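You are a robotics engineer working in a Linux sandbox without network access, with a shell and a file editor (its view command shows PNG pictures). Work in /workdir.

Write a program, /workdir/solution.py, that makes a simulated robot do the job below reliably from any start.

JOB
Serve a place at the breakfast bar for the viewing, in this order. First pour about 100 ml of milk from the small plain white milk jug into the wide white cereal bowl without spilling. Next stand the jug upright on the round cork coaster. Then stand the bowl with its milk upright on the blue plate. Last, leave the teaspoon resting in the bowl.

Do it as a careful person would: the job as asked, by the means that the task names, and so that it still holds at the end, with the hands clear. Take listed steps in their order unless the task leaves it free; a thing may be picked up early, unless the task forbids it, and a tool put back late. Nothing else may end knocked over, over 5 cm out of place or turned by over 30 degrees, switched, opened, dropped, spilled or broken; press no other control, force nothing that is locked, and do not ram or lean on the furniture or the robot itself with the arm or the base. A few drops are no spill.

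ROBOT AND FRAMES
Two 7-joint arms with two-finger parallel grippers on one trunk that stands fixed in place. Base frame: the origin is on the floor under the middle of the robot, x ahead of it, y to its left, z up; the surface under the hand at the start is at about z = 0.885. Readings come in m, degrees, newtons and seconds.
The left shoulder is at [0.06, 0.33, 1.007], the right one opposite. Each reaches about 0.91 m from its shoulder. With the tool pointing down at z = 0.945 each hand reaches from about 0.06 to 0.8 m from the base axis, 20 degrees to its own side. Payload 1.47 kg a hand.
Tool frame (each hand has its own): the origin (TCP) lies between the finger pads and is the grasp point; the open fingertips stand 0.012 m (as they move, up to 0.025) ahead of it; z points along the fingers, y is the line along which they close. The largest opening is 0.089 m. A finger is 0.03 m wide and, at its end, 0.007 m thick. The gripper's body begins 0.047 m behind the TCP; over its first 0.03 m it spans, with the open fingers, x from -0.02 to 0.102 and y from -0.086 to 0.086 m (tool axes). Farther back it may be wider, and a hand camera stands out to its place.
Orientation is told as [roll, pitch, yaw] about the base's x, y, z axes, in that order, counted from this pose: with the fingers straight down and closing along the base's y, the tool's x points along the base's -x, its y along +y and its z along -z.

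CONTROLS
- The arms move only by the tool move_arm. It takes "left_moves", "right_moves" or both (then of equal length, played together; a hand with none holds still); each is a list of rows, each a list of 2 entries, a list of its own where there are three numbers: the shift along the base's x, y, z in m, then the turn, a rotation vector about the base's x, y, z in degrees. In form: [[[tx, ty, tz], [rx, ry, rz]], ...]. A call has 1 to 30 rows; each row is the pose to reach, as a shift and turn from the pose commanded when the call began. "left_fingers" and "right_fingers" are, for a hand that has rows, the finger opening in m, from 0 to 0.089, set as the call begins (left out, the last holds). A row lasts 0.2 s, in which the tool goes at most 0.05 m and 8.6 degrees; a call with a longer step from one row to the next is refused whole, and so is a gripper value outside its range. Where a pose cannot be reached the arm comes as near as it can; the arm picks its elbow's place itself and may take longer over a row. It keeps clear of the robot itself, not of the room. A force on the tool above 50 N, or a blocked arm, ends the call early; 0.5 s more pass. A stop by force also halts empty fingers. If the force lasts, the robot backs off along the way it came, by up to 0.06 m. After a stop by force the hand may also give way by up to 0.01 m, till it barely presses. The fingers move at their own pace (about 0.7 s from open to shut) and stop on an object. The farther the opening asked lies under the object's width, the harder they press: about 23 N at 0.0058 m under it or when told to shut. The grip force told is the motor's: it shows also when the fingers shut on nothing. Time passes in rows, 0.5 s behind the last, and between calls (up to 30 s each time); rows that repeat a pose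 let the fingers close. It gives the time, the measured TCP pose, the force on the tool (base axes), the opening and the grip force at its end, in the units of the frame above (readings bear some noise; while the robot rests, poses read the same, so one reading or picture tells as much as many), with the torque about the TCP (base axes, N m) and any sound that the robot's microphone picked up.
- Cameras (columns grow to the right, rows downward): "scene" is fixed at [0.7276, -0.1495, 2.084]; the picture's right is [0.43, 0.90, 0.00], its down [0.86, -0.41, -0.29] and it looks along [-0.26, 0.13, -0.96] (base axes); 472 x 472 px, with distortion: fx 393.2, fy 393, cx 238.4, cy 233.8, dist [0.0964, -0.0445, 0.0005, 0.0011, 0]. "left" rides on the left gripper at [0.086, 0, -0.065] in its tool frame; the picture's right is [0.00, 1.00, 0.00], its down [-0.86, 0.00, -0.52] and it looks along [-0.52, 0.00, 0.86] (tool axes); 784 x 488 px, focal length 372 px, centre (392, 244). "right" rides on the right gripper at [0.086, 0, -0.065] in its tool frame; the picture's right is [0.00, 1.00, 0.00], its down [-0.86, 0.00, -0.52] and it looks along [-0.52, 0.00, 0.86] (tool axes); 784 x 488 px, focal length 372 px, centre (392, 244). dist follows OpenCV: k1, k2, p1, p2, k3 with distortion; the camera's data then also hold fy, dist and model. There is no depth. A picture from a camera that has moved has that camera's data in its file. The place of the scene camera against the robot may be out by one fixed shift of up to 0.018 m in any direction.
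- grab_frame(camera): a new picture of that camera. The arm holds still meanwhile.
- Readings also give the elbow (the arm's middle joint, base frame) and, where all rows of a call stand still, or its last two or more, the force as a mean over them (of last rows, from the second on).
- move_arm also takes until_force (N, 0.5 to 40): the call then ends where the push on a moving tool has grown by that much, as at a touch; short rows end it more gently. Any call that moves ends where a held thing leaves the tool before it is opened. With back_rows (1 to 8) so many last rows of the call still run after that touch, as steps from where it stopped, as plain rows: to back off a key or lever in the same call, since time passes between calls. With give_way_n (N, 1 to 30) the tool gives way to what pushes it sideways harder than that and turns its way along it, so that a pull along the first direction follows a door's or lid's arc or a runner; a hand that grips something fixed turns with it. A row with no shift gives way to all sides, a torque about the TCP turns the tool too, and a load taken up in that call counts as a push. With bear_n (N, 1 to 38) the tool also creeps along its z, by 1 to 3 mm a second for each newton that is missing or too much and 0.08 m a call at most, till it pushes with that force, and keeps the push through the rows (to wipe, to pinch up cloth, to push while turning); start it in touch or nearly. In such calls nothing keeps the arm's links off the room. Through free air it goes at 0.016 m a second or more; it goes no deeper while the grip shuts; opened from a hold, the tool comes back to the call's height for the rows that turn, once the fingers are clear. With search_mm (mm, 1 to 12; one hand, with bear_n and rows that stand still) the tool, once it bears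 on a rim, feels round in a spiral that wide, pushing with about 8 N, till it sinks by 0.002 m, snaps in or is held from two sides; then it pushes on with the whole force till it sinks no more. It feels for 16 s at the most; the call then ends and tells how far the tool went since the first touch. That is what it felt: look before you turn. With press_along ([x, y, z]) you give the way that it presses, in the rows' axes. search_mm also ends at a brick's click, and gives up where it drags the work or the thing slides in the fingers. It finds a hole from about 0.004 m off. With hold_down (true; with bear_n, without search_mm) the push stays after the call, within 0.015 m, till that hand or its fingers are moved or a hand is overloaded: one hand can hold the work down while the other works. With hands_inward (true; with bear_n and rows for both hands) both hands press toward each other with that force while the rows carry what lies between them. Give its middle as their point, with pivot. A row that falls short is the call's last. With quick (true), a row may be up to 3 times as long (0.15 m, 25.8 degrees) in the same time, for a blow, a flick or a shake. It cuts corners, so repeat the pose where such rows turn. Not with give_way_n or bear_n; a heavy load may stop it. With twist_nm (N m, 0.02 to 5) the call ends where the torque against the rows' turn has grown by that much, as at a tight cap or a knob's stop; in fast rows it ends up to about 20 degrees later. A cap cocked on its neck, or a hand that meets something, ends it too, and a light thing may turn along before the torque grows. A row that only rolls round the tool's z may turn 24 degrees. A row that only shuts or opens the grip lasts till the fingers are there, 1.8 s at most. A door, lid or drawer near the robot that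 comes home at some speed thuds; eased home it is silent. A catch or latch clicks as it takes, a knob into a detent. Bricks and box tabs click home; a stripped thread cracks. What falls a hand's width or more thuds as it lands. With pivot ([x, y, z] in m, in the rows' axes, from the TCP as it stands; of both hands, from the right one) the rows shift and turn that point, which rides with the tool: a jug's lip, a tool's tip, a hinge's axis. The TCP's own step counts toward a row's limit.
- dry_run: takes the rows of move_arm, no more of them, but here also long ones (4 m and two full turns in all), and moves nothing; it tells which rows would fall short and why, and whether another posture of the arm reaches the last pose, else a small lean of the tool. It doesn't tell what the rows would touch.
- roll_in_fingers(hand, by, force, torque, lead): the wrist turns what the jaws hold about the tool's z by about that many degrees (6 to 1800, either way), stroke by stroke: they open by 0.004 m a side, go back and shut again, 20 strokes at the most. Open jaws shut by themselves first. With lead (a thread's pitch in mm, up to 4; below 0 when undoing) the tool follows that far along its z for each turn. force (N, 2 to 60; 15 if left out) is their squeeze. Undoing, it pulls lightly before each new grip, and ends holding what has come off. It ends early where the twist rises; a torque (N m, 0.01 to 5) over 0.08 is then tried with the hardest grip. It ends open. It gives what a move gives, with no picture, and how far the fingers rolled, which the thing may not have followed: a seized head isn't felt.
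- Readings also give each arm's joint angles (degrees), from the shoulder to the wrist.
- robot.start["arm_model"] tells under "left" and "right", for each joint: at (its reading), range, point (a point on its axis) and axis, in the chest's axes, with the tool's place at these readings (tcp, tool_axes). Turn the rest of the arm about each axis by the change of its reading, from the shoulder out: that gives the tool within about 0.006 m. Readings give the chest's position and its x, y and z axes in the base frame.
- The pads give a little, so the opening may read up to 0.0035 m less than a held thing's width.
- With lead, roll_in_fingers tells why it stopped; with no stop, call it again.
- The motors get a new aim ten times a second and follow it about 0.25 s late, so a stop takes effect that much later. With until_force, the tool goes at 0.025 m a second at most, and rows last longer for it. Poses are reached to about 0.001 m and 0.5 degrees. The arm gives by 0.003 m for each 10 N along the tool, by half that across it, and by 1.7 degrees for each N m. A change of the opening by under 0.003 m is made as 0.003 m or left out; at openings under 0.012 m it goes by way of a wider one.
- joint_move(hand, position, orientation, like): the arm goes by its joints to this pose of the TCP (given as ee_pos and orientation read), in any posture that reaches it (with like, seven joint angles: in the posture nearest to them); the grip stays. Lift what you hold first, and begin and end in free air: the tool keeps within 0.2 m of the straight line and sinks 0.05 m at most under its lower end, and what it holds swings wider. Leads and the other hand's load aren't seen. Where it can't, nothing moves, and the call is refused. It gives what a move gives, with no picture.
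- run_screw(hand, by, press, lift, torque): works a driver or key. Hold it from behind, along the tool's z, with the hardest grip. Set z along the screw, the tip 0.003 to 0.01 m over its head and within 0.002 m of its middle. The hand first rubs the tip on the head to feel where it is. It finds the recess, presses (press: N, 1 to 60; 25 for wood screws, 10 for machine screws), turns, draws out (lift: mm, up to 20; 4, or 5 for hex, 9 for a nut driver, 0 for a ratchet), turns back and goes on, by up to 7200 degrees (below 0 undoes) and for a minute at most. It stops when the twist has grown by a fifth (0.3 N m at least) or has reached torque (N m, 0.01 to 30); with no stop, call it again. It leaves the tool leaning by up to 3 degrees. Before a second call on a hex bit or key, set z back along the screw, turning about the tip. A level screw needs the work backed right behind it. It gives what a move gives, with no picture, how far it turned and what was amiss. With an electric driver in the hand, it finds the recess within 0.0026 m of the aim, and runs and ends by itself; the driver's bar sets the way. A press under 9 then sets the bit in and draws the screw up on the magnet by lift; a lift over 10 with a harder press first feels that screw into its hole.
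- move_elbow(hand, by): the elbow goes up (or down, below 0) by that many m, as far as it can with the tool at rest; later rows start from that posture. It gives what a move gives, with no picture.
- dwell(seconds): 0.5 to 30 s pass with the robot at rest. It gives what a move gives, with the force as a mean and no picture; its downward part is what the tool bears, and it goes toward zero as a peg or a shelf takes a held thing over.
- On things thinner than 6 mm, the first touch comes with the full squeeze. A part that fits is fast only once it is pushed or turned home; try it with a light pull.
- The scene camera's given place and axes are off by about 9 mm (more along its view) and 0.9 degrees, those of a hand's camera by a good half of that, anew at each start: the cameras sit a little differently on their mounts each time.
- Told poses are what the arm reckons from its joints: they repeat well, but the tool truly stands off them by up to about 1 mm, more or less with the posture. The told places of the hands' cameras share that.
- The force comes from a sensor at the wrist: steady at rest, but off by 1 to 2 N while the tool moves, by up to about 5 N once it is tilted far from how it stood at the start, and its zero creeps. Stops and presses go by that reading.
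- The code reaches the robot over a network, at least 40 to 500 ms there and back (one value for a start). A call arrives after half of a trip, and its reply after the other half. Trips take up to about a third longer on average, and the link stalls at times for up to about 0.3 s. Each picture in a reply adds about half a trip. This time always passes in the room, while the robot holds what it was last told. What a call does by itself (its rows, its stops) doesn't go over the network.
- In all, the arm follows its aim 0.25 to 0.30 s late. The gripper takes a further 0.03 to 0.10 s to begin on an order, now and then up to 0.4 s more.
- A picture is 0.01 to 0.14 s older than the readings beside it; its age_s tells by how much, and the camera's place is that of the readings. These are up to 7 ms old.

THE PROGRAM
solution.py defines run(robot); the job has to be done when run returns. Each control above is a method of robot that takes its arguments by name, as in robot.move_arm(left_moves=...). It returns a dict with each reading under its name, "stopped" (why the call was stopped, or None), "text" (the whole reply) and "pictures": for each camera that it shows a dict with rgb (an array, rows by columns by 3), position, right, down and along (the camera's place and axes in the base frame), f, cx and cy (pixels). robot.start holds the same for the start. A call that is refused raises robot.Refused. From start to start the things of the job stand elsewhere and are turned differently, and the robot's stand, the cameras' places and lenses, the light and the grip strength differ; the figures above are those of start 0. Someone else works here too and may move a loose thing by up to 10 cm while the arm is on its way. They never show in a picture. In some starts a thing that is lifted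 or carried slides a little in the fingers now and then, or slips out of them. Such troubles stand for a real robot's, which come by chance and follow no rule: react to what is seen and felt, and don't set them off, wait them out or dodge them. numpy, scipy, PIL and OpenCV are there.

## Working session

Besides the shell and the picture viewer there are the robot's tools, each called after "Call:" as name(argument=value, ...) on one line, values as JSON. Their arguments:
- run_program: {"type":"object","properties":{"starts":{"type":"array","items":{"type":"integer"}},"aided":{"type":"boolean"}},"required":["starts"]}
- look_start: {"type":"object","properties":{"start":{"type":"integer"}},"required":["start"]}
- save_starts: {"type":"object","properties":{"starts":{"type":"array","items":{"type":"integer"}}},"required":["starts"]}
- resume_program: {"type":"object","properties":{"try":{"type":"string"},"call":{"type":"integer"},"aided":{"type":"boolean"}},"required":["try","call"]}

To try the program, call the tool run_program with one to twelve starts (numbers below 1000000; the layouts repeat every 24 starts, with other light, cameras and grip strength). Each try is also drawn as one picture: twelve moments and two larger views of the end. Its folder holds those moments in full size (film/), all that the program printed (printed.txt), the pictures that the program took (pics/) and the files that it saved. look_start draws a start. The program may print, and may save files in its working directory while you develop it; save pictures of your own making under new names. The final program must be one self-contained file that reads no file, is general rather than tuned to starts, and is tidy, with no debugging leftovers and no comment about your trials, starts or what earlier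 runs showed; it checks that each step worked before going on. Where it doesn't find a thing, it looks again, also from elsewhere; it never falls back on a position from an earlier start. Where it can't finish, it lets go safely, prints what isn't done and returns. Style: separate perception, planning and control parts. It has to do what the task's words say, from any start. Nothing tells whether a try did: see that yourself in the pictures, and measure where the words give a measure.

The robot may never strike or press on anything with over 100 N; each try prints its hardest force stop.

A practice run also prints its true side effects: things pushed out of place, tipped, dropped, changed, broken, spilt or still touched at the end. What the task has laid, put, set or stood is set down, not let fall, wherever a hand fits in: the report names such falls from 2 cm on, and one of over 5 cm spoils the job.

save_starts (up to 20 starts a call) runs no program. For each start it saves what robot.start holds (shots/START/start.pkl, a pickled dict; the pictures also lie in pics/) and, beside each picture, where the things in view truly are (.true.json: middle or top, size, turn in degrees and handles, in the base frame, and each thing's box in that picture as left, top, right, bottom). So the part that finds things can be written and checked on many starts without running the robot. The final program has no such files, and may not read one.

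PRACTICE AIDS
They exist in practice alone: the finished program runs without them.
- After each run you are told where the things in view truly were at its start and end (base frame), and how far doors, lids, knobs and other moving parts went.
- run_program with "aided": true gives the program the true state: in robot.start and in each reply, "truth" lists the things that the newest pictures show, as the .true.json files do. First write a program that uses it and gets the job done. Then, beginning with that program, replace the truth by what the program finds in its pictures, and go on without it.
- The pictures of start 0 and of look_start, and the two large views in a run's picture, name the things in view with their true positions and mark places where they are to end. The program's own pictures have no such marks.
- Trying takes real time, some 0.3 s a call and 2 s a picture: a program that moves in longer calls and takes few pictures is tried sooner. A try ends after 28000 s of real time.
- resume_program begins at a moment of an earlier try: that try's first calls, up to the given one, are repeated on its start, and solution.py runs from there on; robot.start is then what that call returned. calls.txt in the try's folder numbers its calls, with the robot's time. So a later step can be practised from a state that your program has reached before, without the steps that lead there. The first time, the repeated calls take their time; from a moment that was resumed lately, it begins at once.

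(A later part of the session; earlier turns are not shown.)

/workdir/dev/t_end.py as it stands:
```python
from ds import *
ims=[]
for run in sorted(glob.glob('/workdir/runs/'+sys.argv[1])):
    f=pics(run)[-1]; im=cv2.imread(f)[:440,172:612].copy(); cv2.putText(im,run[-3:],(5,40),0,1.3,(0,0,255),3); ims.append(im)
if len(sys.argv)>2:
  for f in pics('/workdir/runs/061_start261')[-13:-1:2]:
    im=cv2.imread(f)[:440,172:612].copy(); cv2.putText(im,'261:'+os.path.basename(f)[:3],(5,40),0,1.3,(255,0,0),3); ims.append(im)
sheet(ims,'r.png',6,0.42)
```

Call:
run_program(starts=[283,284,286,287,288,289,290,291,292,293,294,295])

```text
start 283: the program ran to its end; ended at 270 s after 156 calls; force stops 0; side effects: none; picture: runs/063_start283/film.png
truly, at the start (base frame, m): milk jug middle [0.842, -0.151, 0.935], turned -106.0 degrees; cereal bowl middle [0.263, -0.453, 0.919], turned -178.0 degrees; coaster middle [0.712, -0.377, 0.888], turned -15.0 degrees; side plate middle [0.35, -0.035, 0.903], turned -90.0 degrees; teaspoon middle [0.329, 0.418, 0.892], turned -37.0 degrees; teacup middle [0.595, 0.41, 0.92], turned 110.0 degrees; round place mat middle [0.35, 0.655, 0.887], turned -90.0 degrees; tap lever middle [0.64, 0.545, 0.966], turned to 0.0 degrees (shut 0.0, open 50.0); teacup middle [0.595, 0.2, 0.92], turned -110.0 degrees; teapot lid middle [0.71, 0.303, 0.992], turned -90.0 degrees; washing-up liquid pump middle [0.588, 0.73, 1.043], slid to -0.0 (shut 0.0, open 0.013); tea tray middle [0.66, 0.305, 0.893], turned -90.0 degrees; teapot middle [0.71, 0.305, 0.936], turned -90.0 degrees
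truly, at the end (base frame, m): milk jug middle [0.693, -0.383, 0.941], turned -158.0 degrees; cereal bowl middle [0.352, -0.036, 0.932], turned -82.0 degrees; coaster middle [0.712, -0.377, 0.888], turned -15.0 degrees; side plate middle [0.35, -0.035, 0.903], turned -90.0 degrees; teaspoon middle [0.349, -0.002, 0.946], turned -88.0 degrees
truly, parts that move: tap lever turns from 0 (shut) to 50 (open) degrees: 0 at the start, 0 to 0 on the way, 0 at the end; washing-up liquid pump slides from 0 (shut) to 13 (open) mm: -0 at the start, -0 to -0 on the way, -0 at the end
Done, with about 104 ml of milk in the bowl

start 284: the program ran to its end; ended at 342 s after 163 calls; force stops 0; side effects: none; picture: runs/063_start284/film.png
truly, at the start (base frame, m): milk jug middle [0.858, 0.072, 0.935], turned 40.0 degrees; cereal bowl middle [0.481, -0.354, 0.919], turned 141.0 degrees; coaster middle [0.7, -0.341, 0.888], turned 16.0 degrees; side plate middle [0.45, 0.015, 0.903], turned -90.0 degrees; teaspoon middle [0.514, 0.36, 0.892], turned 161.0 degrees; round place mat middle [0.45, 0.705, 0.887], turned -90.0 degrees; teacup middle [0.695, 0.46, 0.92], turned 110.0 degrees; tap lever middle [0.74, 0.594, 0.966], turned to 0.0 degrees (shut 0.0, open 50.0); washing-up liquid pump middle [0.688, 0.78, 1.043], slid to -0.0 (shut 0.0, open 0.013); washing-up liquid bottle middle [0.675, 0.78, 0.946], turned -90.0 degrees; dinner plate middle [0.45, 0.015, 0.899], turned -90.0 degrees; teacup middle [0.695, 0.25, 0.92], turned -110.0 degrees
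truly, at the end (base frame, m): milk jug middle [0.699, -0.324, 0.941], turned 72.0 degrees; cereal bowl middle [0.452, 0.014, 0.932], turned -174.0 degrees; coaster middle [0.7, -0.341, 0.888], turned 16.0 degrees; side plate middle [0.45, 0.015, 0.903], turned -90.0 degrees; teaspoon middle [0.458, 0.044, 0.946], turned -100.0 degrees
truly, parts that move: tap lever turns from 0 (shut) to 50 (open) degrees: 0 at the start, 0 to 0 on the way, 0 at the end; washing-up liquid pump slides from 0 (shut) to 13 (open) mm: -0 at the start, -0 to -0 on the way, -0 at the end
Done, with about 98 ml of milk in the bowl

start 286: the program ran to its end; ended at 321 s after 176 calls; force stops 0; side effects: none; picture: runs/063_start286/film.png
truly, at the start (base frame, m): milk jug middle [0.821, -0.028, 0.935], turned 65.0 degrees; cereal bowl middle [0.525, -0.397, 0.919], turned -161.0 degrees; coaster middle [0.82, -0.234, 0.888], turned -36.0 degrees; side plate middle [0.5, 0.015, 0.903], turned -90.0 degrees; teaspoon middle [0.585, 0.367, 0.892], turned -83.0 degrees; dinner plate middle [0.5, 0.015, 0.899], turned -90.0 degrees; round place mat middle [0.5, 0.015, 0.886], turned -90.0 degrees
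truly, at the end (base frame, m): milk jug middle [0.809, -0.224, 0.941], turned 144.0 degrees; cereal bowl middle [0.502, 0.015, 0.932], turned -101.0 degrees; coaster middle [0.82, -0.234, 0.888], turned -36.0 degrees; side plate middle [0.5, 0.015, 0.903], turned -90.0 degrees; teaspoon middle [0.508, 0.048, 0.946], turned -106.0 degrees
Done, with about 102 ml of milk in the bowl

start 287: the program ran to its end; ended at 303 s after 166 calls; force stops 0; side effects: none; picture: runs/063_start287/film.png
truly, at the start (base frame, m): milk jug middle [0.875, -0.189, 0.935], turned -70.0 degrees; cereal bowl middle [0.291, -0.057, 0.919], turned -46.0 degrees; coaster middle [0.711, -0.427, 0.888], turned 59.0 degrees; side plate middle [0.647, 0.152, 0.903], turned -135.0 degrees; teaspoon middle [0.771, 0.473, 0.892], turned 148.0 degrees
truly, at the end (base frame, m): milk jug middle [0.726, -0.439, 0.941], turned -39.0 degrees; cereal bowl middle [0.65, 0.15, 0.932], turned 13.0 degrees; coaster middle [0.711, -0.427, 0.888], turned 59.0 degrees; side plate middle [0.647, 0.152, 0.903], turned -135.0 degrees; teaspoon middle [0.663, 0.185, 0.947], turned -110.0 degrees
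Done, with about 104 ml of milk in the bowl

start 288: the program ran to its end; ended at 373 s after 181 calls; force stops 0; side effects: none; picture: runs/063_start288/film.png
truly, at the start (base frame, m): milk jug middle [0.768, -0.227, 0.935], turned -141.0 degrees; cereal bowl middle [0.538, -0.346, 0.919], turned 100.0 degrees; coaster middle [0.861, 0.002, 0.888], turned -7.0 degrees; side plate middle [0.45, 0.065, 0.903], turned -90.0 degrees; teaspoon middle [0.469, 0.489, 0.892], turned 156.0 degrees; dinner plate middle [0.45, 0.065, 0.899], turned -90.0 degrees; round place mat middle [0.45, 0.065, 0.886], turned -90.0 degrees
truly, at the end (base frame, m): milk jug middle [0.852, -0.01, 0.941], turned -116.0 degrees; cereal bowl middle [0.449, 0.066, 0.932], turned 145.0 degrees; coaster middle [0.861, 0.002, 0.888], turned -7.0 degrees; side plate middle [0.45, 0.065, 0.903], turned -90.0 degrees; teaspoon middle [0.444, 0.099, 0.946], turned -90.0 degrees
truly, parts that move: tap lever turns from 0 (shut) to 50 (open) degrees: 0 at the start, 0 to 0 on the way, 0 at the end; washing-up liquid pump slides from 0 (shut) to 13 (open) mm: -0 at the start, -0 to -0 on the way, -0 at the end
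Done, with about 96 ml of milk in the bowl

start 289: the program ran to its end; ended at 277 s after 156 calls; force stops 0; side effects: none; picture: runs/063_start289/film.png
truly, at the start (base frame, m): milk jug middle [0.828, 0.052, 0.935], turned 163.0 degrees; cereal bowl middle [0.493, -0.233, 0.919], turned -105.0 degrees; coaster middle [0.698, -0.133, 0.888], turned 100.0 degrees; side plate middle [0.35, 0.165, 0.903], turned -90.0 degrees; teaspoon middle [0.209, 0.582, 0.892], turned 75.0 degrees; dinner plate middle [0.35, 0.165, 0.899], turned -90.0 degrees; round place mat middle [0.35, 0.165, 0.886], turned -90.0 degrees
truly, at the end (base frame, m): milk jug middle [0.699, -0.112, 0.941], turned 72.0 degrees; cereal bowl middle [0.352, 0.169, 0.932], turned -65.0 degrees; coaster middle [0.698, -0.133, 0.888], turned 100.0 degrees; side plate middle [0.35, 0.165, 0.903], turned -90.0 degrees; teaspoon middle [0.344, 0.203, 0.947], turned -70.0 degrees
Done, with about 98 ml of milk in the bowl

start 290: the program ran to its end; ended at 334 s after 177 calls; force stops 0; side effects: none; picture: runs/063_start290/film.png
truly, at the start (base frame, m): milk jug middle [0.683, 0.126, 0.935], turned -163.0 degrees; cereal bowl middle [0.568, -0.252, 0.919], turned -43.0 degrees; coaster middle [0.921, -0.199, 0.888], turned -8.0 degrees; side plate middle [0.4, 0.065, 0.903], turned -90.0 degrees; teaspoon middle [0.382, 0.368, 0.892], turned 86.0 degrees; round place mat middle [0.4, 0.755, 0.887], turned -90.0 degrees; teacup middle [0.645, 0.51, 0.92], turned 110.0 degrees; tap lever middle [0.69, 0.645, 0.966], turned to 0.0 degrees (shut 0.0, open 50.0); washing-up liquid pump middle [0.638, 0.83, 1.043], slid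 to -0.0 (shut 0.0, open 0.013); washing-up liquid bottle middle [0.625, 0.83, 0.946], turned -90.0 degrees; teacup middle [0.645, 0.3, 0.92], turned -110.0 degrees; teapot lid middle [0.76, 0.403, 0.992], turned -90.0 degrees
truly, at the end (base frame, m): milk jug middle [0.914, -0.187, 0.941], turned 116.0 degrees; cereal bowl middle [0.402, 0.064, 0.932], turned 1.0 degrees; coaster middle [0.921, -0.199, 0.888], turned -8.0 degrees; side plate middle [0.4, 0.065, 0.903], turned -90.0 degrees; teaspoon middle [0.4, 0.094, 0.945], turned -86.0 degrees
truly, parts that move: tap lever turns from 0 (shut) to 50 (open) degrees: 0 at the start, 0 to 0 on the way, 0 at the end; washing-up liquid pump slides from 0 (shut) to 13 (open) mm: -0 at the start, -0 to -0 on the way, -0 at the end
Done, with about 113 ml of milk in the bowl

start 291: the program ran to its end; ended at 330 s after 163 calls; force stops 0; side effects: none; picture: runs/063_start291/film.png
truly, at the start (base frame, m): milk jug middle [0.838, -0.06, 0.935], turned 72.0 degrees; cereal bowl middle [0.52, -0.26, 0.919], turned 89.0 degrees; coaster middle [0.794, -0.234, 0.888], turned 26.0 degrees; side plate middle [0.45, 0.015, 0.903], turned -90.0 degrees; teaspoon middle [0.317, 0.353, 0.892], turned 80.0 degrees; dinner plate middle [0.45, 0.015, 0.899], turned -90.0 degrees; round place mat middle [0.45, 0.015, 0.886], turned -90.0 degrees
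truly, at the end (base frame, m): milk jug middle [0.784, -0.221, 0.941], turned 82.0 degrees; cereal bowl middle [0.45, 0.015, 0.932], turned 134.0 degrees; coaster middle [0.794, -0.234, 0.888], turned 26.0 degrees; side plate middle [0.45, 0.015, 0.903], turned -90.0 degrees; teaspoon middle [0.437, 0.047, 0.946], turned -68.0 degrees
Done, with about 98 ml of milk in the bowl

start 292: the program ran to its end; ended at 313 s after 168 calls; force stops 0; side effects: none; picture: runs/063_start292/film.png
truly, at the start (base frame, m): milk jug middle [0.934, -0.22, 0.935], turned 41.0 degrees; cereal bowl middle [0.327, -0.018, 0.919], turned -178.0 degrees; coaster middle [0.636, -0.267, 0.888], turned -64.0 degrees; side plate middle [0.647, 0.152, 0.903], turned -135.0 degrees; teaspoon middle [0.74, 0.46, 0.892], turned -170.0 degrees; dinner plate middle [0.647, 0.152, 0.899], turned -135.0 degrees; round place mat middle [0.647, 0.152, 0.886], turned -135.0 degrees
truly, at the end (base frame, m): milk jug middle [0.62, -0.256, 0.941], turned 158.0 degrees; cereal bowl middle [0.647, 0.15, 0.932], turned -119.0 degrees; coaster middle [0.636, -0.267, 0.888], turned -64.0 degrees; side plate middle [0.647, 0.152, 0.903], turned -135.0 degrees; teaspoon middle [0.656, 0.184, 0.947], turned -106.0 degrees
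Done, with about 102 ml of milk in the bowl

start 293: the program ran to its end; ended at 321 s after 151 calls; force stops 0; side effects: none; picture: runs/063_start293/film.png
truly, at the start (base frame, m): milk jug middle [0.755, -0.033, 0.935], turned 123.0 degrees; cereal bowl middle [0.43, -0.267, 0.919], turned 140.0 degrees; coaster middle [0.783, -0.204, 0.888], turned 155.0 degrees; side plate middle [0.45, 0.015, 0.903], turned -90.0 degrees; teaspoon middle [0.384, 0.366, 0.892], turned -93.0 degrees; dinner plate middle [0.45, 0.015, 0.899], turned -90.0 degrees; round place mat middle [0.45, 0.015, 0.886], turned -90.0 degrees
truly, at the end (base frame, m): milk jug middle [0.783, -0.186, 0.941], turned 87.0 degrees; cereal bowl middle [0.452, 0.015, 0.932], turned -175.0 degrees; coaster middle [0.783, -0.204, 0.888], turned 155.0 degrees; side plate middle [0.45, 0.015, 0.903], turned -90.0 degrees; teaspoon middle [0.447, 0.04, 0.944], turned -80.0 degrees
Done, with about 92 ml of milk in the bowl

start 294: the program ran to its end; ended at 348 s after 196 calls; force stops 0; side effects: none; picture: runs/063_start294/film.png
truly, at the start (base frame, m): milk jug middle [0.911, 0.14, 0.935], turned 41.0 degrees; cereal bowl middle [0.404, -0.247, 0.919], turned -65.0 degrees; coaster middle [0.882, -0.043, 0.888], turned -86.0 degrees; side plate middle [0.5, 0.115, 0.903], turned -90.0 degrees; teaspoon middle [0.528, 0.582, 0.892], turned -20.0 degrees; round place mat middle [0.5, 0.805, 0.887], turned -90.0 degrees
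truly, at the end (base frame, m): milk jug middle [0.876, -0.029, 0.941], turned 105.0 degrees; cereal bowl middle [0.502, 0.113, 0.932], turned -47.0 degrees; coaster middle [0.882, -0.043, 0.888], turned -86.0 degrees; side plate middle [0.5, 0.115, 0.903], turned -90.0 degrees; teaspoon middle [0.504, 0.146, 0.946], turned -93.0 degrees
truly, parts that move: tap lever turns from 0 (shut) to 50 (open) degrees: 0 at the start, 0 to 0 on the way, 0 at the end
Done, with about 108 ml of milk in the bowl

start 295: the program ran to its end; ended at 277 s after 142 calls; force stops 0; side effects: none; picture: runs/063_start295/film.png
truly, at the start (base frame, m): milk jug middle [0.877, 0.027, 0.935], turned -84.0 degrees; cereal bowl middle [0.205, 0.004, 0.919], turned 56.0 degrees; coaster middle [0.589, -0.309, 0.888], turned 32.0 degrees; side plate middle [0.576, 0.223, 0.903], turned -135.0 degrees; teaspoon middle [0.785, 0.376, 0.892], turned -5.0 degrees; dinner plate middle [0.576, 0.223, 0.899], turned -135.0 degrees; round place mat middle [0.576, 0.223, 0.886], turned -135.0 degrees
truly, at the end (base frame, m): milk jug middle [0.597, -0.325, 0.941], turned -60.0 degrees; cereal bowl middle [0.578, 0.223, 0.932], turned 131.0 degrees; coaster middle [0.589, -0.309, 0.888], turned 32.0 degrees; side plate middle [0.576, 0.223, 0.903], turned -135.0 degrees; teaspoon middle [0.584, 0.256, 0.946], turned -98.0 degrees
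Done, with about 98 ml of milk in the bowl
```

```bash
cd /workdir; cmp solution.py dev/old11/solution_final.py && echo same; python3 -m py_compile solution.py && echo compiles; wc -l solution.py; cd dev; timeout 120 python3 t_end.py '063_*' 2>&1 | tail -20; ls -la /workdir/pics/r.png
```

```text
same
compiles
2074 solution.py
-rw-r--r-- 1 agent agent 667283 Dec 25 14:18 /workdir/pics/r.png
```

View /workdir/pics/r.png

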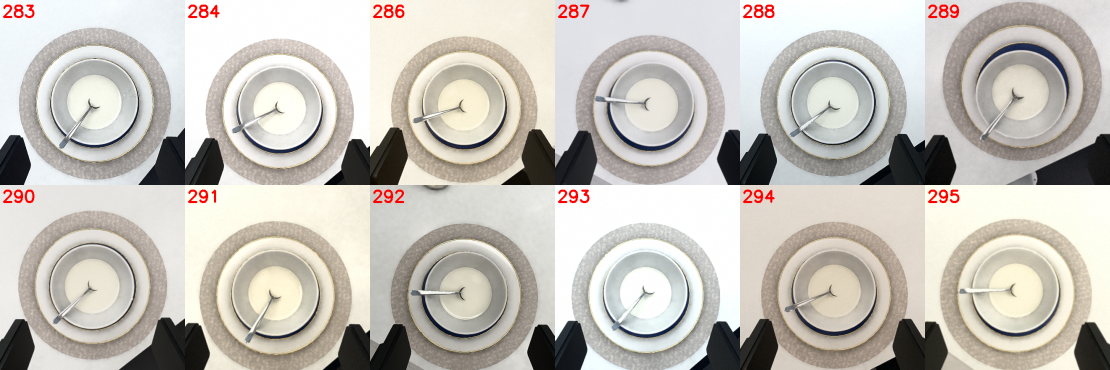

